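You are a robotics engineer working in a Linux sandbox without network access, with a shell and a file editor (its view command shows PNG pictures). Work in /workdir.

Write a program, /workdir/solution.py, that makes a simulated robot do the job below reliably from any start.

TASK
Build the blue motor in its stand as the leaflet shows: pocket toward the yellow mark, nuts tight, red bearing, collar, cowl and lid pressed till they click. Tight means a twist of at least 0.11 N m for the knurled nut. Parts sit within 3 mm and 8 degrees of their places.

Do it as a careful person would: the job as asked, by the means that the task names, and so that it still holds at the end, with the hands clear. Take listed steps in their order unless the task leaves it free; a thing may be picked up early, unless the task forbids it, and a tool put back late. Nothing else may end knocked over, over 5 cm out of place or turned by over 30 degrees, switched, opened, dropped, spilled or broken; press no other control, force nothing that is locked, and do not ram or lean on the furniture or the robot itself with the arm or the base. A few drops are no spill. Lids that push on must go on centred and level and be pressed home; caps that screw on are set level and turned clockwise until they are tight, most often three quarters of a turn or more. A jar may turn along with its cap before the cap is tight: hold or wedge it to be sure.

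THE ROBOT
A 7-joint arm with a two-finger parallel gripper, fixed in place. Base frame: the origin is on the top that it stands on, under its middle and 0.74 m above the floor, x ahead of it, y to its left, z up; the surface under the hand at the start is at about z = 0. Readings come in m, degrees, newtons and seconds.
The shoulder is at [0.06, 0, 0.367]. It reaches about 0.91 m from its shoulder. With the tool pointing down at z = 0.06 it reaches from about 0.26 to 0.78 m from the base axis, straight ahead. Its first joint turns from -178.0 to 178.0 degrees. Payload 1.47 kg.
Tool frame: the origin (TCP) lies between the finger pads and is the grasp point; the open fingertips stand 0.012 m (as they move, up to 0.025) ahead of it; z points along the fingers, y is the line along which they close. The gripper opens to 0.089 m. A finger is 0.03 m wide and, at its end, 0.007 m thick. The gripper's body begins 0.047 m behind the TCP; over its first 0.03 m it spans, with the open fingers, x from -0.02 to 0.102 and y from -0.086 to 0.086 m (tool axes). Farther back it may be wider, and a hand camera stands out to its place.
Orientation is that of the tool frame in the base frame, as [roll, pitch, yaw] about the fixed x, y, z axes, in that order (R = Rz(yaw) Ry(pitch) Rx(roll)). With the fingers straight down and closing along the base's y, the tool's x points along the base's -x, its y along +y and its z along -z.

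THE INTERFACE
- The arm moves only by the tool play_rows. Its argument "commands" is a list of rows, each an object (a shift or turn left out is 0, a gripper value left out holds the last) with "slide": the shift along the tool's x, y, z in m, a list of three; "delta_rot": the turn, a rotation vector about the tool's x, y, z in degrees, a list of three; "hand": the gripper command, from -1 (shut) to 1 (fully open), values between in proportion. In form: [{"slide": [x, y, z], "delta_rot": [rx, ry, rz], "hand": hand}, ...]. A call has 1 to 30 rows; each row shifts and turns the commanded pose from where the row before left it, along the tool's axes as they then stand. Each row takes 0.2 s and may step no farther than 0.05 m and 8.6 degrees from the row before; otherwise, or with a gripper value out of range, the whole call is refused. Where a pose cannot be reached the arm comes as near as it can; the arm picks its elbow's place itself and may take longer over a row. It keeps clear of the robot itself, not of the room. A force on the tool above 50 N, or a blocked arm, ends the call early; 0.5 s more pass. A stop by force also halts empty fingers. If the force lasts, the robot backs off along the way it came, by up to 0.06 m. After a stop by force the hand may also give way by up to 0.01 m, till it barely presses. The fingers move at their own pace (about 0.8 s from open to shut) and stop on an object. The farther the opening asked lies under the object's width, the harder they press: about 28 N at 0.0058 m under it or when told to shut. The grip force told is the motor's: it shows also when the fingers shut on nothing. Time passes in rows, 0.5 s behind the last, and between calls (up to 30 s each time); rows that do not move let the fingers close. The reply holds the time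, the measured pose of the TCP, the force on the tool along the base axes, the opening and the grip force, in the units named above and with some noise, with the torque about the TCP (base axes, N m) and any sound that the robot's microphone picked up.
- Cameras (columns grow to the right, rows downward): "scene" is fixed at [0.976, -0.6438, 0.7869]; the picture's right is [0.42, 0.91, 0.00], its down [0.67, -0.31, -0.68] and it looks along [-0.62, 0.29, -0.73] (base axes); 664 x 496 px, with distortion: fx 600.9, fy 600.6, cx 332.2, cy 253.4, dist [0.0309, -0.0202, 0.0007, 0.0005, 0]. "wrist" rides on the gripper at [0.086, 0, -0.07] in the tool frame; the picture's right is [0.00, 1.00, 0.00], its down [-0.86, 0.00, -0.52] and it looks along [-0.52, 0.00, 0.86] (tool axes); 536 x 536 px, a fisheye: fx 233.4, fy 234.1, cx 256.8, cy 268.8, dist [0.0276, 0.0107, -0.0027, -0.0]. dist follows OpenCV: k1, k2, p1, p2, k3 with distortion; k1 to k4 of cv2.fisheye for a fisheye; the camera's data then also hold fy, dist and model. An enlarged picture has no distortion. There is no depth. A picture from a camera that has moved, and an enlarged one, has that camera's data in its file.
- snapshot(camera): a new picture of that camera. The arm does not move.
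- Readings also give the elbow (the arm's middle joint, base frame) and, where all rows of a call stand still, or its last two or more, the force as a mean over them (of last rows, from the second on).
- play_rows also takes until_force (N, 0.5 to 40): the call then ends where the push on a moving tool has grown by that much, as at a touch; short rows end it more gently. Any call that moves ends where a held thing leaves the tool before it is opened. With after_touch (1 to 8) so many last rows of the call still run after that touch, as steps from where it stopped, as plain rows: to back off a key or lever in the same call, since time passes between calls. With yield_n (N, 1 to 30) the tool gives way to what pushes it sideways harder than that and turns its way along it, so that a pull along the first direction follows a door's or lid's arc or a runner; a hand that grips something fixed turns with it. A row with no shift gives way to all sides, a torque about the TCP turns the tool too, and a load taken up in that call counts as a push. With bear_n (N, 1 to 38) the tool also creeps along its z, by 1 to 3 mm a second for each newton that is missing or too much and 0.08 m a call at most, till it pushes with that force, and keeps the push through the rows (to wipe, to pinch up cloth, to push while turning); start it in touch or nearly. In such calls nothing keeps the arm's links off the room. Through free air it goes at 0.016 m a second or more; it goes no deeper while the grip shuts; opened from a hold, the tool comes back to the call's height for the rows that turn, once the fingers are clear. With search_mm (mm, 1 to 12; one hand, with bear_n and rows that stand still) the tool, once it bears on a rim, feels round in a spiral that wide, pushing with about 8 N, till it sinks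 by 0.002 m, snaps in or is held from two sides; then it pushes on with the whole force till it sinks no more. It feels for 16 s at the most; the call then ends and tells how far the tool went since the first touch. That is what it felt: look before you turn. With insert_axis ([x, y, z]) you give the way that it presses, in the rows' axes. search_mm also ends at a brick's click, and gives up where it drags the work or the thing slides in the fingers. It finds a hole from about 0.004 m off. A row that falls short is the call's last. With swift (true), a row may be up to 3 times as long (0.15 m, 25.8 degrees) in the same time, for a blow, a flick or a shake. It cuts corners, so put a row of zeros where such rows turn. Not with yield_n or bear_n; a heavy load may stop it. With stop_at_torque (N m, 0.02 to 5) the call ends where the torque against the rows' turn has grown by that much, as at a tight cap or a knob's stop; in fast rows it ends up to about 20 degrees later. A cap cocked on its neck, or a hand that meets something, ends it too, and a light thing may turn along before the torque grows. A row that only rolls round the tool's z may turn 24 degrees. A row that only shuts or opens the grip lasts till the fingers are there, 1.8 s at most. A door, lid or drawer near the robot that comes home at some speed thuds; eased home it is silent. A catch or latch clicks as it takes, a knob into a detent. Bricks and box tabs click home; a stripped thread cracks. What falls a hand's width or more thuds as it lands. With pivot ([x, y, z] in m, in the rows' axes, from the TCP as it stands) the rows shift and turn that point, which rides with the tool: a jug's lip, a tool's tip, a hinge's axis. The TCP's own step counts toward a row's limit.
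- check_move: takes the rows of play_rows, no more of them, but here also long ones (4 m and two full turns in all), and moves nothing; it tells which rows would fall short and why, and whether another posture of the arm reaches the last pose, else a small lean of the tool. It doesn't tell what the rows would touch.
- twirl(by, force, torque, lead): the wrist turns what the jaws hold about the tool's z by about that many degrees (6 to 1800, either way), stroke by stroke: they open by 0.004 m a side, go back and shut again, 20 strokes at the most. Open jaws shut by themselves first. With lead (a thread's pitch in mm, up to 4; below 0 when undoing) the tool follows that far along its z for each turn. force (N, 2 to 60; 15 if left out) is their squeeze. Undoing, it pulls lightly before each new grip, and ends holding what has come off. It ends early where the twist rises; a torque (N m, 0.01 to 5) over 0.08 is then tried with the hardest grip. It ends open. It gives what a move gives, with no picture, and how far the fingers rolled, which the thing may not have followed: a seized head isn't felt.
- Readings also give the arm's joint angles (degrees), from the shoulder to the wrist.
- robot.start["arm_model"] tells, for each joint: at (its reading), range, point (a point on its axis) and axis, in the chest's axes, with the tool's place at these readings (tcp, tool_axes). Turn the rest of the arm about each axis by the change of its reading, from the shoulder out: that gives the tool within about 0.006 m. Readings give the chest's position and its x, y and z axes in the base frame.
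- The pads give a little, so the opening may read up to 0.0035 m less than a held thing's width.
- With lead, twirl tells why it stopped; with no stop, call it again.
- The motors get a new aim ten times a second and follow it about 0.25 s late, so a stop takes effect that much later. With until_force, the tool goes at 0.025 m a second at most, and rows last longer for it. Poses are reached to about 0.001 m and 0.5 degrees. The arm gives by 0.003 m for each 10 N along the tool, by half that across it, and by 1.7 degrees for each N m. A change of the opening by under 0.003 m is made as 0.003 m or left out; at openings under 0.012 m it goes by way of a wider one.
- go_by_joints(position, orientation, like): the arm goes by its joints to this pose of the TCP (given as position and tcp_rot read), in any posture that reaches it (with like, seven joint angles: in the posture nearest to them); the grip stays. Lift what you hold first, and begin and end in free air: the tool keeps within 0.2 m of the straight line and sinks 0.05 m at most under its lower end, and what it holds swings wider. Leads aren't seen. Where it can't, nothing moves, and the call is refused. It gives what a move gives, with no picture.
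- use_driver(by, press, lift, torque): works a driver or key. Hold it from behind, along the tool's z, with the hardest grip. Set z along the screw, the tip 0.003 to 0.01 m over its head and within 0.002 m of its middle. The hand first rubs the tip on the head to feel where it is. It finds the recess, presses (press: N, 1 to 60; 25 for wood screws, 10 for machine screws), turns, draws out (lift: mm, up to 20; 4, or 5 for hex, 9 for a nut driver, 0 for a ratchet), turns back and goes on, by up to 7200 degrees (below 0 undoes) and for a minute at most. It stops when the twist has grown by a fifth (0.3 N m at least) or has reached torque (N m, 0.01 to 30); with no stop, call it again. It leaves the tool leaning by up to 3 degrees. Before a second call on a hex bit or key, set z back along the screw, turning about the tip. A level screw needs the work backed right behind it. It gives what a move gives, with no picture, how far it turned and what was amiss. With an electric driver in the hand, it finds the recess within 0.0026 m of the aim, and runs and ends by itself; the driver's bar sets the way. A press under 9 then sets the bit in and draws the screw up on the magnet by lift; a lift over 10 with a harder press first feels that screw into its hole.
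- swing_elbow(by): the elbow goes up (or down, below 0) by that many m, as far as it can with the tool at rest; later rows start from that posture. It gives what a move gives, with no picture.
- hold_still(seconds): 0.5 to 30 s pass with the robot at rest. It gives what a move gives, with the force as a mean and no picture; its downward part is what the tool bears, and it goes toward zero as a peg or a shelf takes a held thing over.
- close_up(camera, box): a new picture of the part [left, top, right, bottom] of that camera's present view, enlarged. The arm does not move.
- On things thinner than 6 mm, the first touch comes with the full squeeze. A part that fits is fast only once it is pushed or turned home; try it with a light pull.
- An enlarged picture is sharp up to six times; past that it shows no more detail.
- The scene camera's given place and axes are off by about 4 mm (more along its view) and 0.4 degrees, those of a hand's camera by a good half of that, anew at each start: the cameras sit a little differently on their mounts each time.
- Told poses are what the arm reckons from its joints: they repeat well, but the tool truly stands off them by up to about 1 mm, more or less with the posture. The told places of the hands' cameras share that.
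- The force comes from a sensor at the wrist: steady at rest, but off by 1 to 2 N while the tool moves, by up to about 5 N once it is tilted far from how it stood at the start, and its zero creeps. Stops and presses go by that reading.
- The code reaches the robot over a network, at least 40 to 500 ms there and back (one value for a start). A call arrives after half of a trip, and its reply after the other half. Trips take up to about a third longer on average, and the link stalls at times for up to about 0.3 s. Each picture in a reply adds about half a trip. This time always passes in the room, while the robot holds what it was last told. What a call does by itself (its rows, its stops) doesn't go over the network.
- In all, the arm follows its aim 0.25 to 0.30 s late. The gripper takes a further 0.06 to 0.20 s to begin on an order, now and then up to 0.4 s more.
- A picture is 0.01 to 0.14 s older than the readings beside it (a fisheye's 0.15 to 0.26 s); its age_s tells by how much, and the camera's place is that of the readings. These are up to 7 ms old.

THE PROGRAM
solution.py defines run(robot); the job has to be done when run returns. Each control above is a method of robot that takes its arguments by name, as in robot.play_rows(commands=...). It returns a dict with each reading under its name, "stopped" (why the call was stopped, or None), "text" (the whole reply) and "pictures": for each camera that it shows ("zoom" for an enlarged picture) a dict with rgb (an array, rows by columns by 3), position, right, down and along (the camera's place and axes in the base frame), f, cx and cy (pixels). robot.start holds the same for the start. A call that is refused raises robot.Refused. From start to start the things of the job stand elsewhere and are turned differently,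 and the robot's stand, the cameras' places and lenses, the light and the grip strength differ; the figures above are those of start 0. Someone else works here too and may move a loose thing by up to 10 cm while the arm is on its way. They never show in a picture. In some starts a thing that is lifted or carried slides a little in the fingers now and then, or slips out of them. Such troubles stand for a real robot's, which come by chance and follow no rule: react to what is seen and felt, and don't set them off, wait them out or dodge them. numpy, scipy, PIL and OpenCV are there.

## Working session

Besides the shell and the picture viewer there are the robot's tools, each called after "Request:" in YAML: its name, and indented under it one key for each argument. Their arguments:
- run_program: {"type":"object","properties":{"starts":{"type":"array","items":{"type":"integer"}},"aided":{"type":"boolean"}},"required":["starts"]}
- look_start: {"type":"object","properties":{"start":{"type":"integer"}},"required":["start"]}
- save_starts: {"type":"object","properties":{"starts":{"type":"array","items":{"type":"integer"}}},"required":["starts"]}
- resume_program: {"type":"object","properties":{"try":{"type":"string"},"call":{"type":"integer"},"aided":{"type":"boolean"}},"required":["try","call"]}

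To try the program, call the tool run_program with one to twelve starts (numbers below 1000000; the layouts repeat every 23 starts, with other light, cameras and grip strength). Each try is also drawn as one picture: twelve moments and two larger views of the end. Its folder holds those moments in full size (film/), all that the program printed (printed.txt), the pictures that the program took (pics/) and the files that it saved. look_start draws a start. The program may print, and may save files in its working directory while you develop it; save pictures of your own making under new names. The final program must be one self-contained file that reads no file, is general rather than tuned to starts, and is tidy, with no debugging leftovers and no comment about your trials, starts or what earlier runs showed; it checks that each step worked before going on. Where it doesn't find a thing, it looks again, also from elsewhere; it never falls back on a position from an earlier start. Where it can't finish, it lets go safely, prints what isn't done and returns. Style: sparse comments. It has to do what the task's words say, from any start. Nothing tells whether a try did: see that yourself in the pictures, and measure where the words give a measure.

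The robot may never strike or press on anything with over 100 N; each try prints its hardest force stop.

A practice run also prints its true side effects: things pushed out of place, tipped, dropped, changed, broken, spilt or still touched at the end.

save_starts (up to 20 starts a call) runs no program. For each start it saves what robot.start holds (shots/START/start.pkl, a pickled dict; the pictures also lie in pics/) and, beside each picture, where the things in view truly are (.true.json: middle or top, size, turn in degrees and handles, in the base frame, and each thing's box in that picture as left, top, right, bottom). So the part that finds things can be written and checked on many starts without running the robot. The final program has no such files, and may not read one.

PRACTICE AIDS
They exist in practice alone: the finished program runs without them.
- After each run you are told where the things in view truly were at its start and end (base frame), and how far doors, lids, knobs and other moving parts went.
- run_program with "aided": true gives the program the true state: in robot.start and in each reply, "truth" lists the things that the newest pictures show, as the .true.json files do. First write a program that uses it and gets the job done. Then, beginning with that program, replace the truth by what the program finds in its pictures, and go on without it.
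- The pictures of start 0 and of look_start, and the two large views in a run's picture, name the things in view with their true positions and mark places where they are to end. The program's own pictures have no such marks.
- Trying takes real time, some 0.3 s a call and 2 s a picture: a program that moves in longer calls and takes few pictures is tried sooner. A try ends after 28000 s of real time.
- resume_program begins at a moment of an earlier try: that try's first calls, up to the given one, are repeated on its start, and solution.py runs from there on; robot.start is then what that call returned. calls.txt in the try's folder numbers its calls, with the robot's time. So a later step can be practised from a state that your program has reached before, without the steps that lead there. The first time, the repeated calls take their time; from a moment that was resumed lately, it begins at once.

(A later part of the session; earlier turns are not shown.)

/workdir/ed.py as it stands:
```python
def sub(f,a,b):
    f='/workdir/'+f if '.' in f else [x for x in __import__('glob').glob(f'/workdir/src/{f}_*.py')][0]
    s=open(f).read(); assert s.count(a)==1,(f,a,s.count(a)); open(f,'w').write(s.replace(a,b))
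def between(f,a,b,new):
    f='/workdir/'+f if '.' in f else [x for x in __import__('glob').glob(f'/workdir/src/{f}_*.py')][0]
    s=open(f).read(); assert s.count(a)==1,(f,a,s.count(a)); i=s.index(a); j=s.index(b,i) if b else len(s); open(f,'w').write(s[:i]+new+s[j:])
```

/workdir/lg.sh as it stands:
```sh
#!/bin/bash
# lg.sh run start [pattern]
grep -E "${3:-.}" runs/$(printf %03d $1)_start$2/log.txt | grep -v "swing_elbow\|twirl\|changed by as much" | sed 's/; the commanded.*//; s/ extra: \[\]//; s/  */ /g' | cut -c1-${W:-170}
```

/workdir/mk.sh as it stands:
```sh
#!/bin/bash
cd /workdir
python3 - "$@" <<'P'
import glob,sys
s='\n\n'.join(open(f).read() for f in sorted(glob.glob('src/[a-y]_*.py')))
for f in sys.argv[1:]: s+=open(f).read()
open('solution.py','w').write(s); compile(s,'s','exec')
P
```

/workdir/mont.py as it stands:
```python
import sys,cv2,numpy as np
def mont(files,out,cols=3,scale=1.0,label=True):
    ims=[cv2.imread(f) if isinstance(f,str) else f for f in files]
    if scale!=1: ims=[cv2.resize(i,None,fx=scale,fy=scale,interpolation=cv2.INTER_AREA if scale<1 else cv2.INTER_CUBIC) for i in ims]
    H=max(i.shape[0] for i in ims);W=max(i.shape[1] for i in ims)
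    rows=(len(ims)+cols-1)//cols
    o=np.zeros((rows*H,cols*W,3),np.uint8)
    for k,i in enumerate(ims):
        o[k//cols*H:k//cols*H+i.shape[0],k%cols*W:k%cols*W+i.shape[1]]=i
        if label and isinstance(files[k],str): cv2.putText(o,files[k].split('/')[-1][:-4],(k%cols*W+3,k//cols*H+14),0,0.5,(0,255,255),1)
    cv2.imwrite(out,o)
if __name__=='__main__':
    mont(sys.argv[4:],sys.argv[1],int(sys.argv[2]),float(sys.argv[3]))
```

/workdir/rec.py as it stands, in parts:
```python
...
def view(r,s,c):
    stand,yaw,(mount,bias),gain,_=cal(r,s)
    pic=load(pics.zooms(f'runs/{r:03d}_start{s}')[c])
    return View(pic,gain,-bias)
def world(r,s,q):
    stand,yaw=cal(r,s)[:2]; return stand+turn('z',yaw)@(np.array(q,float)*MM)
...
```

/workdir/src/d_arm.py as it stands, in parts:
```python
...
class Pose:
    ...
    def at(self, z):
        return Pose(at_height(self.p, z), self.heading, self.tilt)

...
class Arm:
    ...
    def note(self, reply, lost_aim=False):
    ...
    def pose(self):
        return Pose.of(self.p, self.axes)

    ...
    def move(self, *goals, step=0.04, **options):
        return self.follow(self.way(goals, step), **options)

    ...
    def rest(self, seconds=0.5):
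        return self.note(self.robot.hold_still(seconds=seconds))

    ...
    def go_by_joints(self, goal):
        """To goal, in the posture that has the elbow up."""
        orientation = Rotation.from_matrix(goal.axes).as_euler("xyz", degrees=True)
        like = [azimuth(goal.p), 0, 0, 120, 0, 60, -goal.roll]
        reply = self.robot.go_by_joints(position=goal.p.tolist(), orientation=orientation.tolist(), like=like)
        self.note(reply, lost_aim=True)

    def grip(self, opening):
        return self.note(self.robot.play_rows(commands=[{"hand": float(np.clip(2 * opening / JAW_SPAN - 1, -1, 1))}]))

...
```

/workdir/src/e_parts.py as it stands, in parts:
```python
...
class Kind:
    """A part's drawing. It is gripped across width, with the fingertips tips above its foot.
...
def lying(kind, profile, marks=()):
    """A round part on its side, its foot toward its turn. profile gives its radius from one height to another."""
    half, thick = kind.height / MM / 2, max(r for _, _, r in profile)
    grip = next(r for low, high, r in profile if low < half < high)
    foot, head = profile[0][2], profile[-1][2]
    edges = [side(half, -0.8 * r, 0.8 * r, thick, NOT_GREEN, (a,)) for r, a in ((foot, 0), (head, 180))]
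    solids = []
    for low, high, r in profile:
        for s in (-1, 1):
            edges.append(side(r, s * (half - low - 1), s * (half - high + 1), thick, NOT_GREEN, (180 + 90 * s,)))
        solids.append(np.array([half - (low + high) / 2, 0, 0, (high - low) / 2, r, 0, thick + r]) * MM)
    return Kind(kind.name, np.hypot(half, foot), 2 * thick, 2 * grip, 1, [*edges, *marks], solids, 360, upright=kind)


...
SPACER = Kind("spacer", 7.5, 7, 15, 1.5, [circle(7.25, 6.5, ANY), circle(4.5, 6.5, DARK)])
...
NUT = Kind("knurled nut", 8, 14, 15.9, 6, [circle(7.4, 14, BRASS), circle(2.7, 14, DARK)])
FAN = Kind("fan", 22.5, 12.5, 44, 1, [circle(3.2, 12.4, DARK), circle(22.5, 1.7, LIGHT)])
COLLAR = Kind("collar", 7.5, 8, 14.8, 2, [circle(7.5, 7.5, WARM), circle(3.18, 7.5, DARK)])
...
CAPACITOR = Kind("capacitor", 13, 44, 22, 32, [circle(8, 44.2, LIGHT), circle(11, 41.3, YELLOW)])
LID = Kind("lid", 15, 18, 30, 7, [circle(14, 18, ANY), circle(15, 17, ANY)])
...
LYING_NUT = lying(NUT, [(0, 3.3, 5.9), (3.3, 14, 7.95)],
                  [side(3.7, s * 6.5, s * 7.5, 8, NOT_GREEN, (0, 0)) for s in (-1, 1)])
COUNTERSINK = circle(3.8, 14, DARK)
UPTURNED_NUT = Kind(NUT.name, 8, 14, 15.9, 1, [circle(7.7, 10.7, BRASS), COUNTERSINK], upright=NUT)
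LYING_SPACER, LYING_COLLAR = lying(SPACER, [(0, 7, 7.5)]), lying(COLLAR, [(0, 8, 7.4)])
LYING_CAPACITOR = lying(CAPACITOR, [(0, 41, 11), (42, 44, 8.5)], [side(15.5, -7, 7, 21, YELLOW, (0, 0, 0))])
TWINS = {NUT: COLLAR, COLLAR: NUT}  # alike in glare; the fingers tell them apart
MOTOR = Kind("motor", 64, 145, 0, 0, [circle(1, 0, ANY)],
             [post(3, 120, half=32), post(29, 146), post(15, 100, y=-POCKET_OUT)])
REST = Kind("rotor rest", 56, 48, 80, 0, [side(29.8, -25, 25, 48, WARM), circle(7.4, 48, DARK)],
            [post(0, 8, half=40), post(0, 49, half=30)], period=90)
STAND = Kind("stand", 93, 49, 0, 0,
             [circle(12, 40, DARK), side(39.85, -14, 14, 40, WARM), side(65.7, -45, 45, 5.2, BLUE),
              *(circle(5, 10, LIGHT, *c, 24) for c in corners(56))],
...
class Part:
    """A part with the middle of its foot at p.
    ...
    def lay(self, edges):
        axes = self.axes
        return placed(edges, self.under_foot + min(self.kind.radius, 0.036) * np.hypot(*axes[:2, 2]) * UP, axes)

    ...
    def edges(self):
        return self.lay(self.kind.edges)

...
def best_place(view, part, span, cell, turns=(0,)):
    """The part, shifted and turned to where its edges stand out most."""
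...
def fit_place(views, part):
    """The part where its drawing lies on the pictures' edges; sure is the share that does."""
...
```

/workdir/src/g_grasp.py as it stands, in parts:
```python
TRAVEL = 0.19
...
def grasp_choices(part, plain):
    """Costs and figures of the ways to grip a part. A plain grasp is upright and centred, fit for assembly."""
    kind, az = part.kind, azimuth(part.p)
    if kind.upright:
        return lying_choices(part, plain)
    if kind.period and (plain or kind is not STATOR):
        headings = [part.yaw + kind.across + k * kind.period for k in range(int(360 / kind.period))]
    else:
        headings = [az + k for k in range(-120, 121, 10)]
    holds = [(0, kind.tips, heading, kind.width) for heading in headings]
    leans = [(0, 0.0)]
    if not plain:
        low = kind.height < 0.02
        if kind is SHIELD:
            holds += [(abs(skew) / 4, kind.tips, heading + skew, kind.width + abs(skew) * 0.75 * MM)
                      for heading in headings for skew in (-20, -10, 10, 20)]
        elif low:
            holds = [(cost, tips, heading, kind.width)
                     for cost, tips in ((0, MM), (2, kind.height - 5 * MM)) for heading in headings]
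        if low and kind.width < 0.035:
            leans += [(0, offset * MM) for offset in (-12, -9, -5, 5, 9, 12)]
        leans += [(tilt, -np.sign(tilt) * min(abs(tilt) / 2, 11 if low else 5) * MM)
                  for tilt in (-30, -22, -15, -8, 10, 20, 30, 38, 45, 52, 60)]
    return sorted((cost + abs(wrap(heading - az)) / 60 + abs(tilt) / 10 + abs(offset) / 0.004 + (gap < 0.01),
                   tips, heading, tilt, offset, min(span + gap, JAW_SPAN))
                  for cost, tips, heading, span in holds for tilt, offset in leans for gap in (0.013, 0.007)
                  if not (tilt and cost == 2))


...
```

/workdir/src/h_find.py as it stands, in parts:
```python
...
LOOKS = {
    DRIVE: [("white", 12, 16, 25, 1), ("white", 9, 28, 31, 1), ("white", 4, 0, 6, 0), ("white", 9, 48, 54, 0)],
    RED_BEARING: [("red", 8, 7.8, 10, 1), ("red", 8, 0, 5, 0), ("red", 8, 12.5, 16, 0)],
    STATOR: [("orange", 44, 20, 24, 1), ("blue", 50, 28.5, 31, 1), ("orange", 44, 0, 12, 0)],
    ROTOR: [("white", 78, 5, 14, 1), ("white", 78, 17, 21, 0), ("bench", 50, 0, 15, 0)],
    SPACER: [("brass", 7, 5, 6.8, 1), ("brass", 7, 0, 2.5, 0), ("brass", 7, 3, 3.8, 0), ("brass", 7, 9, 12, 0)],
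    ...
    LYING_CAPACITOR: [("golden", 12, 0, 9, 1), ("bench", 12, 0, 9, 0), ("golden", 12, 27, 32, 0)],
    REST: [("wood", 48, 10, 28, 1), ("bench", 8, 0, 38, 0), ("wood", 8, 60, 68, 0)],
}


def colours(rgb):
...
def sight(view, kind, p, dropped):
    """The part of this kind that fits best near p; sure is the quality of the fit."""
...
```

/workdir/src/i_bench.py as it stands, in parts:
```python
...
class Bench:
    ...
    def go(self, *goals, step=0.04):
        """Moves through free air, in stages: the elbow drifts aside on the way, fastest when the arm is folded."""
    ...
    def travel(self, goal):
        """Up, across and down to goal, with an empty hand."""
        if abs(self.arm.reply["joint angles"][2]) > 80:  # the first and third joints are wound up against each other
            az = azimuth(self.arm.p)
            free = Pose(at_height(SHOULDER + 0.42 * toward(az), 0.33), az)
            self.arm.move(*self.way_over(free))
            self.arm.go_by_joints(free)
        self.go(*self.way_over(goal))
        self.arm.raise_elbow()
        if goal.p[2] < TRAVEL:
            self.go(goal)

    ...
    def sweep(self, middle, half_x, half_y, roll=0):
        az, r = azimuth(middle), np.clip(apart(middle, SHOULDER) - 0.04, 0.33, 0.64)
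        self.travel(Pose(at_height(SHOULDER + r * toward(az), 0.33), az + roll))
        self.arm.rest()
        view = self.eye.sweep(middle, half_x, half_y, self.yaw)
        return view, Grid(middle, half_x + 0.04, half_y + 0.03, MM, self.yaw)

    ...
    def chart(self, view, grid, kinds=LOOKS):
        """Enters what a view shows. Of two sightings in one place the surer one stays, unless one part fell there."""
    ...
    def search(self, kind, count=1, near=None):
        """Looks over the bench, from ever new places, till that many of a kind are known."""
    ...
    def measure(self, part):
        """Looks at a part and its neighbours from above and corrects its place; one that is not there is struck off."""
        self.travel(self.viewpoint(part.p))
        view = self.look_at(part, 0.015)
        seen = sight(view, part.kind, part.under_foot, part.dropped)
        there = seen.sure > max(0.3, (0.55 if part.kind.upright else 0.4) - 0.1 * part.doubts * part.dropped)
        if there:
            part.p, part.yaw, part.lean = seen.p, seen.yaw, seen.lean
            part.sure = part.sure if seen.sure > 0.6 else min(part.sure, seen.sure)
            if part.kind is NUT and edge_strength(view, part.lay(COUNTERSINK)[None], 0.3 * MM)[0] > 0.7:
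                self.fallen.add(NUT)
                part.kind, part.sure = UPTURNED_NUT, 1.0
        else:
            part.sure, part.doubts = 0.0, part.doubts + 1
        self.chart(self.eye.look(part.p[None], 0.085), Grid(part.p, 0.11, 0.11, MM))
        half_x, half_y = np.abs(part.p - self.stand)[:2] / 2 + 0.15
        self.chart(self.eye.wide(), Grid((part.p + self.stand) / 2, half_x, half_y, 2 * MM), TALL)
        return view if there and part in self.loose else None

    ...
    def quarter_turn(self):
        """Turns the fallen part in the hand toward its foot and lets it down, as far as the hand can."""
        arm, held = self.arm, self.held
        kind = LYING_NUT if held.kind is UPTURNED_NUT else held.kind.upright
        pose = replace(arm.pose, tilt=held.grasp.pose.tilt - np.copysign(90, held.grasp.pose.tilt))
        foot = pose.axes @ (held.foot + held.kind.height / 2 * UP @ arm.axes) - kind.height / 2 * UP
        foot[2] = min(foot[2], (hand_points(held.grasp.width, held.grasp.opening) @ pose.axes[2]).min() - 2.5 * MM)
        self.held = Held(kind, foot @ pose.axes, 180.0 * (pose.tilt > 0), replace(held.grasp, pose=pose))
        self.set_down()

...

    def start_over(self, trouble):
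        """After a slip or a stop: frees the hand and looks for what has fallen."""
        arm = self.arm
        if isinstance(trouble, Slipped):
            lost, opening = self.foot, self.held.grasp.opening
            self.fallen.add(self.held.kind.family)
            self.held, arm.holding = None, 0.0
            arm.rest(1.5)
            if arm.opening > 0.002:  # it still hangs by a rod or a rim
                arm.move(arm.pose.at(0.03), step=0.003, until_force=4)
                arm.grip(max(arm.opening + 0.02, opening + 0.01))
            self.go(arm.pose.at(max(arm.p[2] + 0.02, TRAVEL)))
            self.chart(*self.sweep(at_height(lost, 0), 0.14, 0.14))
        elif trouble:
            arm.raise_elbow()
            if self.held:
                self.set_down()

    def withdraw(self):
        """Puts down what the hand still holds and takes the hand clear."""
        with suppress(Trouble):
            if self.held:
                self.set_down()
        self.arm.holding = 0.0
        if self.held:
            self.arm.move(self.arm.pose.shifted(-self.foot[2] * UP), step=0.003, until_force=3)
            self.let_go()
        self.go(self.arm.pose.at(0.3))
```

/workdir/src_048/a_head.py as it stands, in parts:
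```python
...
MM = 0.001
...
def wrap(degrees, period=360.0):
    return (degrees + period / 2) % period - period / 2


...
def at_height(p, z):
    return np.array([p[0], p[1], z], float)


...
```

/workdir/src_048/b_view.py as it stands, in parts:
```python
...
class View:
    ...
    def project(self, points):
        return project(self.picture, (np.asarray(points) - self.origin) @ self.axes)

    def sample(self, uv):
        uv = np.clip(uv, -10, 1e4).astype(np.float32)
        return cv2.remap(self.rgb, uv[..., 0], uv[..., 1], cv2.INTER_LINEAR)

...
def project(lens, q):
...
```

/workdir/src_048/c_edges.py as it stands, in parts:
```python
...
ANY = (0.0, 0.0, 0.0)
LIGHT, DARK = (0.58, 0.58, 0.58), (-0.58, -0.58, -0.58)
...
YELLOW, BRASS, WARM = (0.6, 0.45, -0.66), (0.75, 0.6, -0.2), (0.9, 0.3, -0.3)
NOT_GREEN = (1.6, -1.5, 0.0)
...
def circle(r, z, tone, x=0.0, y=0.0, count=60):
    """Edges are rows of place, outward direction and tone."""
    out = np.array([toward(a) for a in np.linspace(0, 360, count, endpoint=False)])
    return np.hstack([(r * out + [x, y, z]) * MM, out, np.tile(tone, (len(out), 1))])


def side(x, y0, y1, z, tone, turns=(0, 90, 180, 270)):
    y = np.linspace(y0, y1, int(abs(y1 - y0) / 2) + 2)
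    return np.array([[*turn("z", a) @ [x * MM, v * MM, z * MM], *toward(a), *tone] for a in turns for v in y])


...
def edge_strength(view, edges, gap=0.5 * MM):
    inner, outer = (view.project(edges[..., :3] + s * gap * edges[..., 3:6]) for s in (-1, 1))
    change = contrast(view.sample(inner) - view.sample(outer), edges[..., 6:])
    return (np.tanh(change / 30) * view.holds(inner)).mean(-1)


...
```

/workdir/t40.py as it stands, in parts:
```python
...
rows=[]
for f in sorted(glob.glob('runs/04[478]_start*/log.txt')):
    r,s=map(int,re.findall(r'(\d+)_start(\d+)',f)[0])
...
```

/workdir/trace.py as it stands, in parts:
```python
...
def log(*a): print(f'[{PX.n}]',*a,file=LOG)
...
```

```bash
cd /workdir && awk '$1>=770 && $1<=945' runs/052_start516/joints.txt | awk 'NR%6==0' | cut -c1-100; W=170 ./lg.sh 52 516 "knurled" | awk -F'[][]' '$2>680' | head -30
```

```text
778 r 0.38 az -73 z 0.07 roll -49 tilt -30 [-94, 30, 12, 126, 16, 50, 27] out -0.06 wall -0.118
785 r 0.35 az -72 z 0.04 roll -55 tilt 60 [-11, 65, -12, 132, 100, -45, 15] out 0.24 wall 0.168
791 r 0.33 az -73 z 0.19 roll -28 tilt 30 [-18, -4, -23, 160, 104, -28, -50] out 0.01 wall 0.013
800 r 0.30 az -73 z 0.19 roll -0 tilt 0 [-118, 13, 52, 132, 164, -41, -163] out -0.04 wall -0.063
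814 r 0.36 az -73 z 0.19 roll -71 tilt -0 [-92, 20, 23, 117, 170, -45, -99] out -0.03 wall -0.074
820 r 0.36 az -73 z 0.03 roll -71 tilt -0 [-84, 42, 18, 118, 151, -25, -80] out -0.03 wall -0.117
827 r 0.30 az -73 z 0.19 roll 0 tilt 0 [-129, 17, 65, 133, 156, -42, -154] out -0.06 wall -0.083
841 r 0.33 az -73 z 0.19 roll -39 tilt -0 [-92, 15, 22, 124, 172, -42, -133] out -0.02 wall -0.058
847 r 0.36 az -73 z 0.03 roll -71 tilt 0 [-84, 41, 18, 119, 150, -25, -79] out -0.03 wall -0.115
854 r 0.36 az -73 z 0.19 roll -71 tilt 0 [-99, 21, 32, 118, 164, -45, -93] out -0.04 wall -0.082
869 r 0.34 az -64 z 0.19 roll -0 tilt -0 [-113, 26, 62, 124, 148, -48, -147] out -0.08 wall -0.105
876 r 0.34 az -64 z 0.07 roll 0 tilt 0 [-86, 34, 31, 125, 143, -30, -143] out -0.05 wall -0.095
883 r 0.46 az -62 z 0.12 roll 3 tilt 0 [-88, 48, 40, 95, 143, -51, -154] out -0.07 wall -0.122
890 r 0.44 az -51 z 0.15 roll 6 tilt -0 [-80, 42, 44, 100, 144, -52, -156] out -0.08 wall -0.080
896 r 0.44 az -51 z 0.14 roll 6 tilt 0 [-79, 43, 43, 101, 143, -51, -155] out -0.08 wall -0.080
902 r 0.44 az -51 z 0.14 roll 56 tilt 0 [-54, 35, 5, 100, 176, -44, 127] out -0.01 wall -0.011
908 r 0.44 az -51 z 0.14 roll 36 tilt -0 [-56, 36, 8, 99, 174, -46, 150] out -0.01 wall -0.016
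914 r 0.44 az -51 z 0.14 roll -166 tilt -0 [-82, 44, 48, 102, 139, -52, 20] out -0.09 wall -0.090
920 r 0.44 az -51 z 0.19 roll -160 tilt 0 [-65, 33, 21, 98, 166, -52, -8] out -0.03 wall -0.033
926 r 0.44 az -51 z 0.19 roll -80 tilt 0 [-84, 40, 50, 100, 144, -57, -69] out -0.08 wall -0.086
932 r 0.44 az -51 z 0.15 roll 6 tilt 0 [-77, 40, 38, 100, 149, -51, -160] out -0.07 wall -0.069
938 r 0.57 az -51 z 0.19 roll 3 tilt 0 [-59, 75, 48, 27, 134, -86, -171] out -0.00 wall -0.015
944 r 0.57 az -51 z 0.23 roll 3 tilt 1 [-63, 76, 76, 30, 109, -94, -166] out -0.01 wall -0.022
[693] lift knurled nut [ -74.8 -151.4 0. ] cost 1.0 tilt 60 roll 61 w 15.6 [-16.9 -0. 25.1] 
[707] measure MISS knurled nut [ -75.5 -150. 0. ] 0.00 TRUE [ -73.4 -156.8 9. ] z[-0.004, 0.022] tilt57 yaw129.0 extra: [('knurl', 0.4, [21.0, -54.0]), ('knurl', 0.35, [-
[713] measure MISS knurled nut LYING 77 [ -73. -155.1 0. ] 0.42 TRUE [ -73.4 -156.8 9. ] z[-0.004, 0.022] tilt57 yaw129.0 extra: [('knurl', 0.35, [-23.0, -57.0]), ('knurl
[718] measure MISS knurled nut LYING 315 [ 20.9 -53.6 6. ] 0.31 TRUE [-27.6 -26.9 114. ] z[0.107, 0.121] tilt0 yaw7.0 extra: [('knurl', 0.31, [21.0, -54.0]), ('knurl', 0.
[723] measure MISS knurled nut LYING 495 [-22.7 -56.8 6. ] 0.00 TRUE [-27.6 -26.9 114. ] z[0.107, 0.121] tilt0 yaw7.0 extra: [('knurl', 0.31, [21.0, -54.0]), ('knurl', 0.
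[728] measure MISS knurled nut LYING 405 [-17.4 -55.8 6. ] 0.34 TRUE [-27.6 -26.9 114. ] z[0.107, 0.121] tilt0 yaw7.0 extra: [('knurl', 0.31, [21.0, -54.0]), ('knurl', 0.
[741] measure knurled nut LYING 330 [ -70.6 -158.2 0. ] 0.50 TRUE [ -73.4 -156.8 9. ] z[-0.004, 0.022] tilt57 yaw129.0 extra: [('knurl', 0.32, [21.0, -54.0]), ('knurl', 0
[755] lift FAIL knurled nut [ -70.6 -158.2 0. ] cost 2.2 tilt 52 roll 44 w 28.9 None 2TRUE [ -73.4 -156.8 9. ] z[-0.004, 0.022] tilt57 yaw129.0
[771] measure knurled nut LYING 58 [ -70.5 -159. 0. ] 0.85 TRUE [ -70.5 -159.7 8. ] z[-0.003, 0.019] tilt90 yaw148.0 extra: [('knurl', 0.34, [-17.0, -56.0]), ('knurl', 0.
[781] lift knurled nut [ -70.5 -159. 0. ] cost 3.8 tilt -30 roll -49 w 15.6 [13.2 -0. 27.8] 
[798] measure MISS knurled nut [ -90.3 -164.7 0. ] 0.00 TRUE [ -87.5 -152.5 8. ] z[-0.003, 0.019] tilt90 yaw126.0 extra: [('knurl', 0.34, [-17.0, -56.0]), ('knurl', 0.35,
[804] measure knurled nut LYING 216 [ -87.5 -152.2 0. ] 0.87 TRUE [ -87.5 -152.5 8. ] z[-0.003, 0.019] tilt90 yaw126.0 extra: [('knurl', 0.34, [-17.0, -56.0]), ('knurl', 
[805] lift FAIL knurled nut [ -87.5 -152.2 0. ] cost 5.4 tilt -30 roll 109 w 23.9 None infTRUE [ -87.5 -152.5 8. ] z[-0.003, 0.019] tilt90 yaw126.0
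[810] measure knurled nut LYING 216 [ -87.5 -152.3 0. ] 0.87 TRUE [ -87.5 -152.5 8. ] z[-0.003, 0.019] tilt90 yaw126.0 extra: [('knurl', 0.34, [-17.0, -56.0]), ('knurl', 
[820] lift knurled nut [ -87.5 -152.3 0. ] cost 1.2 tilt 0 roll -71 w 15.6 [ 0.5 -0. 25.7] 
[832] measure knurled nut LYING 216 [ -89.7 -150. 0. ] 1.00 TRUE [ -90.3 -149.7 8. ] z[-0.003, 0.019] tilt90 yaw126.0 extra: [('knurl', 0.34, [-17.0, -56.0]), ('knurl', 0
[833] lift FAIL knurled nut [ -89.7 -150. 0. ] cost 4.8 tilt -30 roll 109 w 23.6 None infTRUE [ -90.3 -149.7 8. ] z[-0.003, 0.019] tilt90 yaw126.0
[838] measure knurled nut LYING 216 [ -90.1 -150. 0. ] 1.00 TRUE [ -90.3 -149.7 8. ] z[-0.003, 0.019] tilt90 yaw126.0 extra: [('knurl', 0.34, [-17.0, -56.0]), ('knurl', 0
[847] lift knurled nut [ -90.1 -150. 0. ] cost 1.2 tilt 0 roll -71 w 15.6 [-0.3 0. 26.6] 
[852] TROUBLE Slipped('test') knurled nut [ -89.8 -150.5 115.8]
[867] measure knurled nut [-83.7 -93.9 0. ] 0.99 TRUE [-83.7 -93.8 7. ] z[0.0, 0.014] tilt0 yaw97.0 extra: [('knurl', 0.36, [-17.0, -56.0])]
[880] lift knurled nut [-83.7 -93.9 0. ] cost 0.0 tilt 0 roll 0 w 16.0 [-0.6 0. 30.7] 
[936] DONE knurled nut t 2024 shaft [-0.6 0.1 0. ]
```

```bash
cd /workdir && python3 - <<'P'
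import glob,re,collections
S=collections.defaultdict(list)
for f in sorted(glob.glob('runs/0[2-5]*_start*/log.txt')):
    L=open(f).read().split('\n')
    for i,l in enumerate(L):
        m=re.match(r"\[(\d+)\] TROUBLE Slipped\('(.)[^']*'\) ([a-z ]+) \[([^\]]*)\]",l)
        if m:
            z=float(m[4].split()[2])
            t=None
            for k in L[i+1:i+40]:
                if ('measure' in k or 'after' in k) and 'TRUE' in k and (m[3] in k or 'after' in k):
                    t=int(re.search(r'tilt(\d+)',k)[1]); break
            S[m[3]].append(f"{'N' if m[2]=='a' else 't'}{z:.0f}:{t}")
for k,v in S.items(): print(k,len(v),' '.join(v))
P
```

```text
drive end shield 15 N39:0 N65:0 N65:0 N25:6 N25:9 N25:0 t154:0 t154:0 t155:0 N27:0 t154:5 N47:0 N25:0 t155:0 t154:5
green bearing 8 N78:0 N32:0 t244:180 t243:180 t140:0 t214:0 N154:0 t125:0
fan end shield 16 N24:0 N66:0 N40:0 N25:0 N26:0 N26:0 N11:22 t113:0 t116:0 t172:0 t186:0 t125:0 t192:0 N35:22 t243:0 t144:0
knurled nut 25 N46:0 N25:0 t100:90 t154:0 t130:0 t244:56 t135:90 t115:90 t115:90 t242:0 t243:90 t140:180 t243:180 t243:90 N66:180 t244:180 t116:0 t115:155 N21:90 t156:180 N26:90 N154:0 N153:180 t114:90 t115:180
capacitor 5 N38:0 t100:90 t125:0 t146:0 t130:90
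cowl 4 N26:0 t243:0 t115:0 t114:0
fan 10 N25:0 N26:0 t115:0 t243:0 t243:0 t115:0 t146:180 t130:180 t114:0 t243:0
collar 9 N144:0 N24:0 t242:180 t213:90 t115:0 t130:180 t129:180 N24:180 N25:0
rotor 9 N84:90 t223:0 t154:0 t223:0 N66:90 N47:90 t129:0 t223:0 N81:0
stator 10 t185:0 t235:0 t225:0 t225:0 N134:0 t225:180 t155:0 t125:0 t224:0 t125:0
spacer 10 N25:0 t143:0 N26:0 t244:180 t229:0 t116:0 t244:0 t155:180 N82:0 N108:0
lid 3 t125:0 N157:180 N25:180
red bearing 6 t115:0 t224:0 t210:0 t224:0 t224:0 N48:0
```

```bash
cd /workdir && grep -E "measure.* (fan|lid) .*tilt1[0-9][0-9]" runs/0[2-5]*/log.txt | grep -v "end shield" | sed 's/extra.*//; s/  */ /g' | cut -c1-150 | awk -F: '{c[$1]++; if(c[$1]<=2) print}'; grep -E "measure.* (fan end|stator|cowl).*tilt1[0-9][0-9]" runs/0[2-5]*/log.txt | sed 's/extra.*//; s/  */ /g' | cut -c1-150 | head -4; cat pics.py
```

```text
runs/052_start518/log.txt:[1065] measure MISS lid [-135.2 -179.9 0. ] 0.36 TRUE [-135.3 -180.1 9. ] z[0.0, 0.018] tilt180 yaw-28.0 
runs/052_start518/log.txt:[1077] measure lid LEAN 29 [-136.4 -181. 0. ] 0.53 TRUE [-135.3 -180.1 9. ] z[0.0, 0.018] tilt180 yaw-28.0 
runs/052_start523/log.txt:[826] measure fan LEAN 5 [ 272.1 -197.6 0. ] 0.57 TRUE [ 272.7 -197. 6. ] z[0.0, 0.012] tilt180 yaw105.0 
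runs/052_start523/log.txt:[857] measure fan LEAN 4 [ 272.9 -197.6 0. ] 0.64 TRUE [ 272.7 -197. 6. ] z[0.0, 0.012] tilt180 yaw106.0 
runs/048_start408/log.txt:[222] measure stator [-203.7 -37.1 0. ] 0.55 TRUE [-219.5 -34.9 25. ] z[0.0, 0.05] tilt180 yaw127.0 
runs/048_start408/log.txt:[241] measure MISS stator [-135.5 -44.9 0. ] 0.00 TRUE [-125.4 -59.5 25. ] z[0.0, 0.05] tilt180 yaw129.0 
runs/048_start408/log.txt:[246] measure stator [-109.8 -60.6 0. ] 0.62 TRUE [-125.4 -59.5 25. ] z[0.0, 0.05] tilt180 yaw129.0 
import sys,glob,json,cv2,re
from mont import mont
def zooms(run):
    """call number -> picture file"""
    calls=[l.split() for l in open(f'{run}/calls.txt')]; n=[int(c[0]) for c in calls if c[3]=='close_up']
    return dict(zip(n,sorted(glob.glob(f'{run}/pics/*zoom.png'),key=lambda f:int(re.findall(r'(\d+)_zoom',f)[0]))))
if __name__=='__main__':
    ims=[]
    for a in sys.argv[3:]:
        r,s,c=a.split(':'); Z=zooms(f'runs/{int(r):03d}_start{s}'); lo,hi=(c.split('-')*2)[:2]
        for n in Z:
            if int(lo)<=n<=int(hi):
                im=cv2.imread(Z[n]); cv2.putText(im,f'{s}:{n}',(4,22),0,0.8,(0,255,255),2); ims.append(im)
    mont(ims,'v/a.png',int(sys.argv[1]),float(sys.argv[2]))
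```

```bash
cd /workdir && grep -E "measure (fan|lid) " runs/052_start523/log.txt runs/052_start518/log.txt | cut -c1-110 | head -8;  W=140 ./lg.sh 52 523 "fan \[|fan LEAN|DONE fan |locate fan \[|Trouble" | tail -12; python3 pics.py 4 0.6 52:523:824 52:523:855 52:518:1036 52:518:1063
```

```text
runs/052_start523/log.txt:[392] measure fan end shield [317.2  27.4   0. ] 0.99 TRUE [317.2  28.6   9. ] z[0.0
runs/052_start523/log.txt:[412] measure fan end shield [195.7 179.6   0. ] 1.00 TRUE [196.3 180.6   9. ] z[0.0
runs/052_start523/log.txt:[765] measure fan [ 403.8 -140.7    0. ] 0.77 TRUE [ 404.2 -140.4    6. ] z[0.0, 0.0
runs/052_start523/log.txt:[782] measure fan [ 406.  -141.2    0. ] 0.90 TRUE [ 406.3 -141.1    6. ] z[0.0, 0.0
runs/052_start523/log.txt:[797] measure fan [ 409.5 -141.1    0. ] 0.90 TRUE [ 409.8 -140.4    6. ] z[0.0, 0.0
runs/052_start523/log.txt:[826] measure fan LEAN 5 [ 272.1 -197.6    0. ] 0.57 TRUE [ 272.7 -197.     6. ] z[0
runs/052_start523/log.txt:[857] measure fan LEAN 4 [ 272.9 -197.6    0. ] 0.64 TRUE [ 272.7 -197.     6. ] z[0
runs/052_start523/log.txt:[879] measure fan [ 239.8 -180.1    0. ] 0.53 TRUE [ 239.4 -179.3    6. ] z[0.0, 0.0
[797] measure fan [ 409.5 -141.1 0. ] 0.90 TRUE [ 409.8 -140.4 6. ] z[0.0, 0.012] tilt0 yaw-72.0
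[806] lift fan [ 409.7 -141. 0. ] cost 7.6 tilt 45 roll -20 w 44.7 [-16.3 0. 25.3] 
[812] TROUBLE Slipped('test') fan [ 283.4 -150.3 146.1]
[826] measure fan LEAN 5 [ 272.1 -197.6 0. ] 0.57 TRUE [ 272.7 -197. 6. ] z[0.0, 0.012] tilt180 yaw105.0
[838] lift fan [ 271.7 -197.2 0. ] cost 0.0 tilt 0 roll 0 w 44.7 [-0.3 -0. 24.8] 
[843] TROUBLE Slipped('test') fan [ 250.3 -186. 130. ]
[857] measure fan LEAN 4 [ 272.9 -197.6 0. ] 0.64 TRUE [ 272.7 -197. 6. ] z[0.0, 0.012] tilt180 yaw106.0
[869] lift fan [ 272.6 -197.4 0. ] cost 0.0 tilt 0 roll 0 w 44.3 [ 0.6 -0. 24. ] 
[879] measure fan [ 239.8 -180.1 0. ] 0.53 TRUE [ 239.4 -179.3 6. ] z[0.0, 0.012] tilt180 yaw107.0
[888] lift fan [ 239.8 -180.2 0. ] cost 0.0 tilt 0 roll 0 w 44.3 [-1.1 -0. 25.1] 
[902] locate fan [ 0.1 2.5 114.7] yaw -0.1 q 0.40 TRUE [ 0.4 0.3 122. ] z[0.115, 0.128] tilt179 yaw119.0
[902] DONE fan t 2009 shaft [0.4 0.2 0. ]
```

View /workdir/v/a.png

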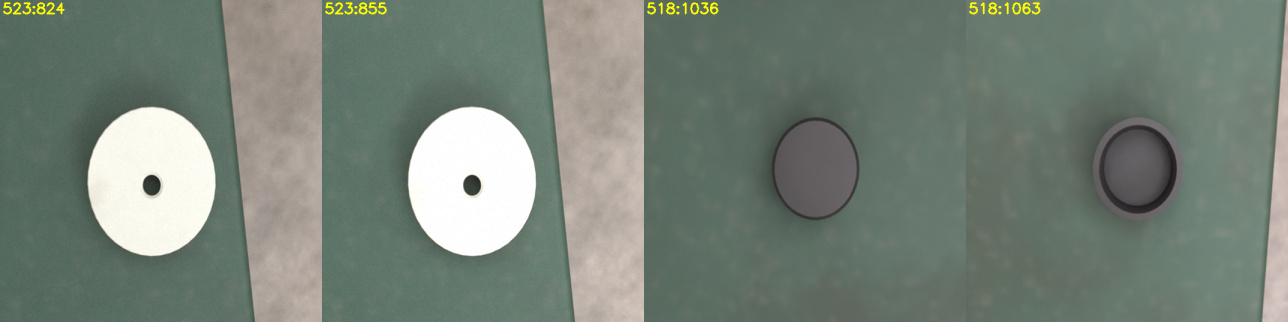

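```bash
cd /workdir && cp -r src src_052 && PYTHONPATH=. python3 - <<'P'
from ed import *
# release after a slip
between('i','    def start_over(self, trouble):','        elif trouble:','''    def free_hand(self):
        """Rises clear after a slip. The fingers may have shut on another thing, or the part hangs by a rod or rim."""
        arm = self.arm
        self.held, arm.holding = None, 0.0
        arm.rest(1.5)
        for gap in (0.008, 0.03, 0.06):
            if arm.opening > 0.002:
                arm.move(arm.pose.at(0.03), step=0.003, until_force=4)
                arm.grip(arm.opening + gap)
            self.go(arm.pose.at(max(arm.p[2] + 0.01, TRAVEL)), step=0.02)
            arm.grip(0)
            if arm.opening < 0.002:
                return

    def start_over(self, trouble):
        """After a slip or a stop: frees the hand and looks for what has fallen."""
        arm = self.arm
        if isinstance(trouble, Slipped):
            lost = at_height(self.foot, 0)
            self.fallen.add(self.held.kind.family)
            self.free_hand()
            self.chart(*self.sweep(lost, 0.14, 0.14))
''')
sub('j','''                raise
            self.arm.holding = 0.0
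''','''                raise
            self.free_hand()
''')
# wrist flip
sub('i','''        if abs(self.arm.reply["joint angles"][2]) > 80:  # the first and third joints are wound up against each other
''','''        if np.abs(self.arm.reply["joint angles"])[[2, 4]].max() > 80:  # two joints are wound up against each other
''')
sub('d','''        reply = self.robot.go_by_joints(position=goal.p.tolist(), orientation=orientation.tolist(), like=like)
        self.note(reply, lost_aim=True)
''','''        with suppress(self.robot.Refused):
            reply = self.robot.go_by_joints(position=goal.p.tolist(), orientation=orientation.tolist(), like=like)
            self.note(reply, lost_aim=True)
''')
# upturned lid and fan
sub('e','''    return Kind(kind.name, np.hypot(half, foot), 2 * thick, 2 * grip, 1, [*edges, *marks], solids, 360, upright=kind)
''','''    period = 360 if len(profile) > 1 else 180
    return Kind(kind.name, np.hypot(half, foot), 2 * thick, 2 * grip, 1, [*edges, *marks], solids, period, upright=kind)


def upturned(kind, edges):
    return Kind(kind.name, kind.radius / MM, kind.height / MM, kind.width / MM, 1, edges, upright=kind)
''')
between('e','COUNTERSINK = circle','TWINS =','''LYING_SPACER, LYING_COLLAR = lying(SPACER, [(0, 7, 7.5)]), lying(COLLAR, [(0, 8, 7.4)])
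LYING_FAN, LYING_LID = lying(FAN, [(0, 12.5, 22.2)]), lying(LID, [(0, 18, 15)])
LYING_CAPACITOR = lying(CAPACITOR, [(0, 41, 11), (42, 44, 8.5)], [side(15.5, -7, 7, 21, YELLOW, (0, 0, 0))])
COUNTERSINK = circle(3.8, 14, DARK)
UPTURNED_NUT = upturned(NUT, [circle(7.7, 10.7, BRASS), COUNTERSINK])
UPTURNED_FAN = upturned(FAN, [circle(3.2, 12.5, DARK), circle(22.5, 12.5, LIGHT)])
UPTURNED_LID = upturned(LID, [circle(15, 18, NOT_GREEN), circle(12.5, 18, DARK)])
ON_ITS_SIDE = {UPTURNED_NUT: LYING_NUT, UPTURNED_FAN: LYING_FAN, UPTURNED_LID: LYING_LID}
''')
sub('i','kind = LYING_NUT if held.kind is UPTURNED_NUT else held.kind.upright','kind = ON_ITS_SIDE.get(held.kind, held.kind.upright)')
sub('i','''            part.p, part.yaw, part.lean = seen.p, seen.yaw, seen.lean
''','''            part.p, part.lean = seen.p, seen.lean
            part.yaw += wrap(seen.yaw - part.yaw, max(part.kind.period, 180) if part.kind.upright else 360)
''')
sub('h','''    REST: [("wood"''','''    LYING_FAN: [("white", 38, 0, 4, 1), ("bench", 22, 14, 20, 1), ("white", 22, 27, 31, 0)],
    LYING_LID: [("grey", 24, 0, 7, 1), ("grey", 15, 20, 24, 0)],
    REST: [("wood"''')
sub('h''','''    ("wood", 8, 60, 68, 0)],
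}
'''.strip(' '),'''("wood", 8, 60, 68, 0)],
}
LOOKS[UPTURNED_FAN], LOOKS[UPTURNED_LID] = LOOKS[FAN], LOOKS[LID]
''')
sub('h','''    if kind.upright:
        rough''','''    if kind.upright and kind.period:
        rough''')
P
cat > t42.py <<'P'
from rec import *
rows=[]
for f in sorted(glob.glob('runs/05[12]_start*/log.txt')+glob.glob('runs/04[47]_start*/log.txt')):
    r,s=map(int,re.findall(r'(\d+)_start(\d+)',f)[0])
    for l in open(f):
        m=re.match(r'\[(\d+)\] measure (?:MISS )?(fan|lid)(?: LEAN \d+)? \[([^\]]*)\] ([\d.]+) TRUE \[([^\]]*)\].*tilt(\d+)',l)
        if m and np.hypot(*(np.array(m[3].split(),float)-np.array(m[5].split(),float))[:2])<4:
            try: v=view(r,s,int(m[1])-2)
            except Exception as e: continue
            p=world(r,s,m[3].split()); a,b=(FAN,UPTURNED_FAN) if m[2]=='fan' else (LID,UPTURNED_LID)
            rows.append((m[2],int(m[6])>90,round(sight(v,a,p,False).sure,2),round(sight(v,b,p,False).sure,2),r,s,int(m[1])))
for k in ('fan','lid'):
    R=[x for x in rows if x[0]==k]
    print(k,len(R),'upturned',[x[2:4] for x in R if x[1]])
    print('  upright worst',sorted([x[2:] for x in R if not x[1]],key=lambda x:x[0]-x[1])[:6])
P
./mk.sh; cat dev.py; python3 t42.py
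```

```text
import glob,pickle,sys
for f in sorted(glob.glob('/workdir/src/[a-y]_*.py')): exec(compile(open(f).read(),f,'exec'))
from truth import *
from mont import mont
np.set_printoptions(precision=3,suppress=True,linewidth=150)
def draw(view,edges,s=1):
    im=np.clip(view.rgb,0,255).astype(np.uint8)[:,:,::-1].copy()
    if s!=1: im=cv2.resize(im,None,fx=s,fy=s,interpolation=cv2.INTER_CUBIC)
    for u,v in view.project(edges[:,:3]): cv2.circle(im,(int(((u+.5)*s-.5)*16),int(((v+.5)*s-.5)*16)),12,(255,0,255),-1,cv2.LINE_AA,4)
    return im
def grid_img(view,o,ex,ey,x0,x1,y0,y1,s,grid=5,gamma=0.8):
    xs=np.arange(x0,x1,s);ys=np.arange(y0,y1,s)
    X,Y=np.meshgrid(xs,ys)
    im=view.sample(view.project(o+(X[...,None]*np.array(ex)+Y[...,None]*np.array(ey))/1000))[:,:,::-1]
    im=(255*np.clip(im/255.,0,1)**gamma).astype(np.uint8).copy()
    if grid:
        ov=im.copy()
        for x in range(int(np.ceil(x0/grid))*grid,int(x1),grid):
            c=int(round((x-x0)/s)); cv2.line(ov,(c,0),(c,len(ys)),(0,0,255),1)
        for y in range(int(np.ceil(y0/grid))*grid,int(y1),grid):
            c=int(round((y-y0)/s)); cv2.line(ov,(0,c),(len(xs),c),(0,0,255),1)
        im=cv2.addWeighted(im,0.75,ov,0.25,0)
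        for x in range(int(np.ceil(x0/grid/2))*grid*2,int(x1),grid*2): cv2.putText(im,str(x),(int((x-x0)/s)-8,10),0,0.35,(255,255,0),1)
        for y in range(int(np.ceil(y0/grid/2))*grid*2,int(y1),grid*2): cv2.putText(im,str(-y),(0,int((y-y0)/s)+3),0,0.35,(255,255,0),1)
    return im
fan 69 upturned [(0.59, 1.0), (0.5, 1.0), (0.5, 1.0)]
  upright worst [(0.5, 0.68, 51, 509, 609), (0.52, 0.68, 44, 202, 611), (0.68, 0.5, 44, 210, 879), (0.97, 0.73, 52, 544, 95), (0.82, 0.54, 51, 508, 700), (0.85, 0.57, 52, 544, 667)]
lid 49 upturned [(0.42, 0.5), (0.39, 0.5), (0.43, 0.51), (0.49, 0.5), (0.44, 0.5), (0.45, 0.5), (0.42, 0.5), (0.47, 0.5)]
  upright worst [(0.65, 0.5, 44, 202, 784), (0.81, 0.5, 44, 206, 827), (0.82, 0.48, 44, 200, 743), (0.83, 0.47, 52, 522, 953), (0.87, 0.5, 51, 519, 842), (0.92, 0.5, 51, 509, 796)]
```

```bash
cd /workdir && cat > t43.py <<'P'
from rec import *
v=view(52,518,1063); p=world(52,518,[-135.3,-180.1,0])
best=None
for z in (18,):
  a=sight(v,Kind('x',15,18,30,1,[circle(15,18,NOT_GREEN)]),p,False); print(a.p-p,a.sure)
  for r in np.arange(9,16.6,0.25):
    print(r,np.median(v.sample(v.project(a.lay(circle(r,18,ANY))[:,:3])[None])[0],axis=0).round(), end=' | ')
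P
python3 t43.py; grep -lE "measure knurled nut.*tilt1[78][0-9]" runs/0[45]*/log.txt | head -20
```

```text
[ 0.003 -0.     0.   ] 1.0
9.0 [97. 96. 99.] | 9.25 [96. 94. 97.] | 9.5 [95. 93. 96.] | 9.75 [93. 91. 94.] | 10.0 [91. 89. 92.] | 10.25 [89. 87. 90.] | 10.5 [80. 78. 80.] | 10.75 [69. 67. 68.] | 11.0 [61. 58. 60.] | 11.25 [54. 51. 52.] | 11.5 [53. 50. 52.] | 11.75 [55. 51. 53.] | 12.0 [53. 50. 52.] | 12.25 [55. 51. 54.] | 12.5 [55. 52. 54.] | 12.75 [63. 60. 62.] | 13.0 [100.  97. 100.] | 13.25 [123. 120. 124.] | 13.5 [123. 120. 124.] | 13.75 [122. 119. 123.] | 14.0 [123. 120. 123.] | 14.25 [123. 120. 124.] | 14.5 [123. 120. 124.] | 14.75 [121. 120. 123.] | 15.0 [112. 120. 116.] | 15.25 [102. 114. 106.] | 15.5 [102. 115. 105.] | 15.75 [102. 116. 106.] | 16.0 [102. 117. 106.] | 16.25 [103. 118. 107.] | 16.5 [104. 119. 108.] | runs/042_start9/log.txt
runs/048_start409/log.txt
runs/048_start410/log.txt
runs/048_start411/log.txt
runs/052_start516/log.txt
runs/052_start517/log.txt
runs/052_start518/log.txt
runs/052_start524/log.txt
```

```bash
cd /workdir && PYTHONPATH=. python3 - <<'P'
from ed import *
between('e','COUNTERSINK = circle','TWINS =','''UPTURNED = {NUT: upturned(NUT, [circle(7.7, 10.7, BRASS), circle(3.8, 14, DARK)]),
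            FAN: upturned(FAN, [circle(3.2, 12.5, DARK), circle(22.5, 12.5, LIGHT)]),
            LID: upturned(LID, [circle(15, 18, NOT_GREEN), circle(12.95, 18, DARK)])}
ON_ITS_SIDE = {UPTURNED[kind.upright]: kind for kind in (LYING_NUT, LYING_FAN, LYING_LID)}
''')
sub('h','''LOOKS[UPTURNED_FAN], LOOKS[UPTURNED_LID] = LOOKS[FAN], LOOKS[LID]
''','')
P
cat > t42.py <<'P'
from rec import *
rows=[]
for f in sorted(glob.glob('runs/05[12]_start*/log.txt')+glob.glob('runs/04[478]_start*/log.txt')):
    r,s=map(int,re.findall(r'(\d+)_start(\d+)',f)[0])
    for l in open(f):
        m=re.match(r'\[(\d+)\] measure (?:MISS )?(fan|lid|knurled nut)(?: LEAN \d+| UPTURNED)? \[([^\]]*)\] ([\d.]+) TRUE \[([^\]]*)\].*tilt(\d+)',l)
        if m and np.hypot(*(np.array(m[3].split(),float)-np.array(m[5].split(),float))[:2])<4:
            try: v=view(r,s,int(m[1])-2)
            except Exception as e: continue
            p=world(r,s,m[3].split()); a={'fan':FAN,'lid':LID}.get(m[2],NUT)
            flat=sight(v,a,p,False)
            over=fit_place([v],best_place(v,Part(UPTURNED[a],flat.p),4*MM,0.5*MM))
            rows.append((m[2],int(m[6]),round(flat.sure,2),round(over.sure,2),round(float(edge_strength(v,over.edges[None,-60:],0.3*MM)[0]),2),r,s,int(m[1])))
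for k in ('fan','lid','knurled nut'):
    R=[x for x in rows if x[0]==k]
    print(k,len(R),'upturned',[x[2:5] for x in R if x[1]>150])
    print('  others worst',sorted([x[1:] for x in R if x[1]<=150],key=lambda x:-min(x[2]-0.15,x[3]))[:6])
P
python3 t42.py
```

```text
fan 116 upturned [(0.59, 1.0, 1.0), (0.5, 1.0, 1.0), (0.5, 1.0, 1.0)]
  others worst [(0, 0.5, 0.68, 0.67, 51, 509, 609), (0, 0.52, 0.68, 0.51, 44, 202, 611), (0, 0.97, 0.73, 0.47, 52, 544, 95), (0, 0.97, 0.72, 0.45, 48, 406, 99), (0, 0.98, 0.6, 0.3, 51, 519, 673), (0, 0.93, 0.62, 0.27, 44, 204, 601)]
lid 55 upturned [(0.42, 1.0, 1.0), (0.39, 1.0, 1.0), (0.43, 1.0, 0.99), (0.49, 1.0, 1.0), (0.44, 1.0, 1.0), (0.45, 1.0, 1.0), (0.42, 1.0, 1.0), (0.47, 1.0, 1.0)]
  others worst [(0, 1.0, 0.5, 0.03, 51, 511, 809), (0, 0.82, 0.48, 0.02, 44, 200, 743), (0, 1.0, 0.5, 0.02, 44, 207, 732), (0, 0.98, 0.5, 0.02, 47, 305, 879), (0, 0.83, 0.47, 0.02, 52, 522, 953), (0, 1.0, 0.54, 0.01, 44, 201, 830)]
knurled nut 272 upturned [(1.0, 1.0, 1.0), (1.0, 1.0, 1.0), (1.0, 1.0, 1.0), (0.78, 0.96, 0.95), (0.57, 0.68, 0.24), (1.0, 1.0, 1.0), (1.0, 1.0, 1.0), (1.0, 1.0, 1.0), (1.0, 1.0, 1.0), (1.0, 1.0, 1.0), (1.0, 1.0, 1.0)]
  others worst [(0, 0.97, 0.62, 0.35, 51, 508, 615), (0, 0.93, 0.56, 0.34, 48, 406, 672), (0, 0.97, 0.62, 0.33, 52, 544, 601), (0, 0.78, 0.63, 0.32, 47, 305, 576), (0, 0.79, 0.59, 0.31, 48, 406, 608), (0, 0.82, 0.63, 0.31, 51, 511, 455)]
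```

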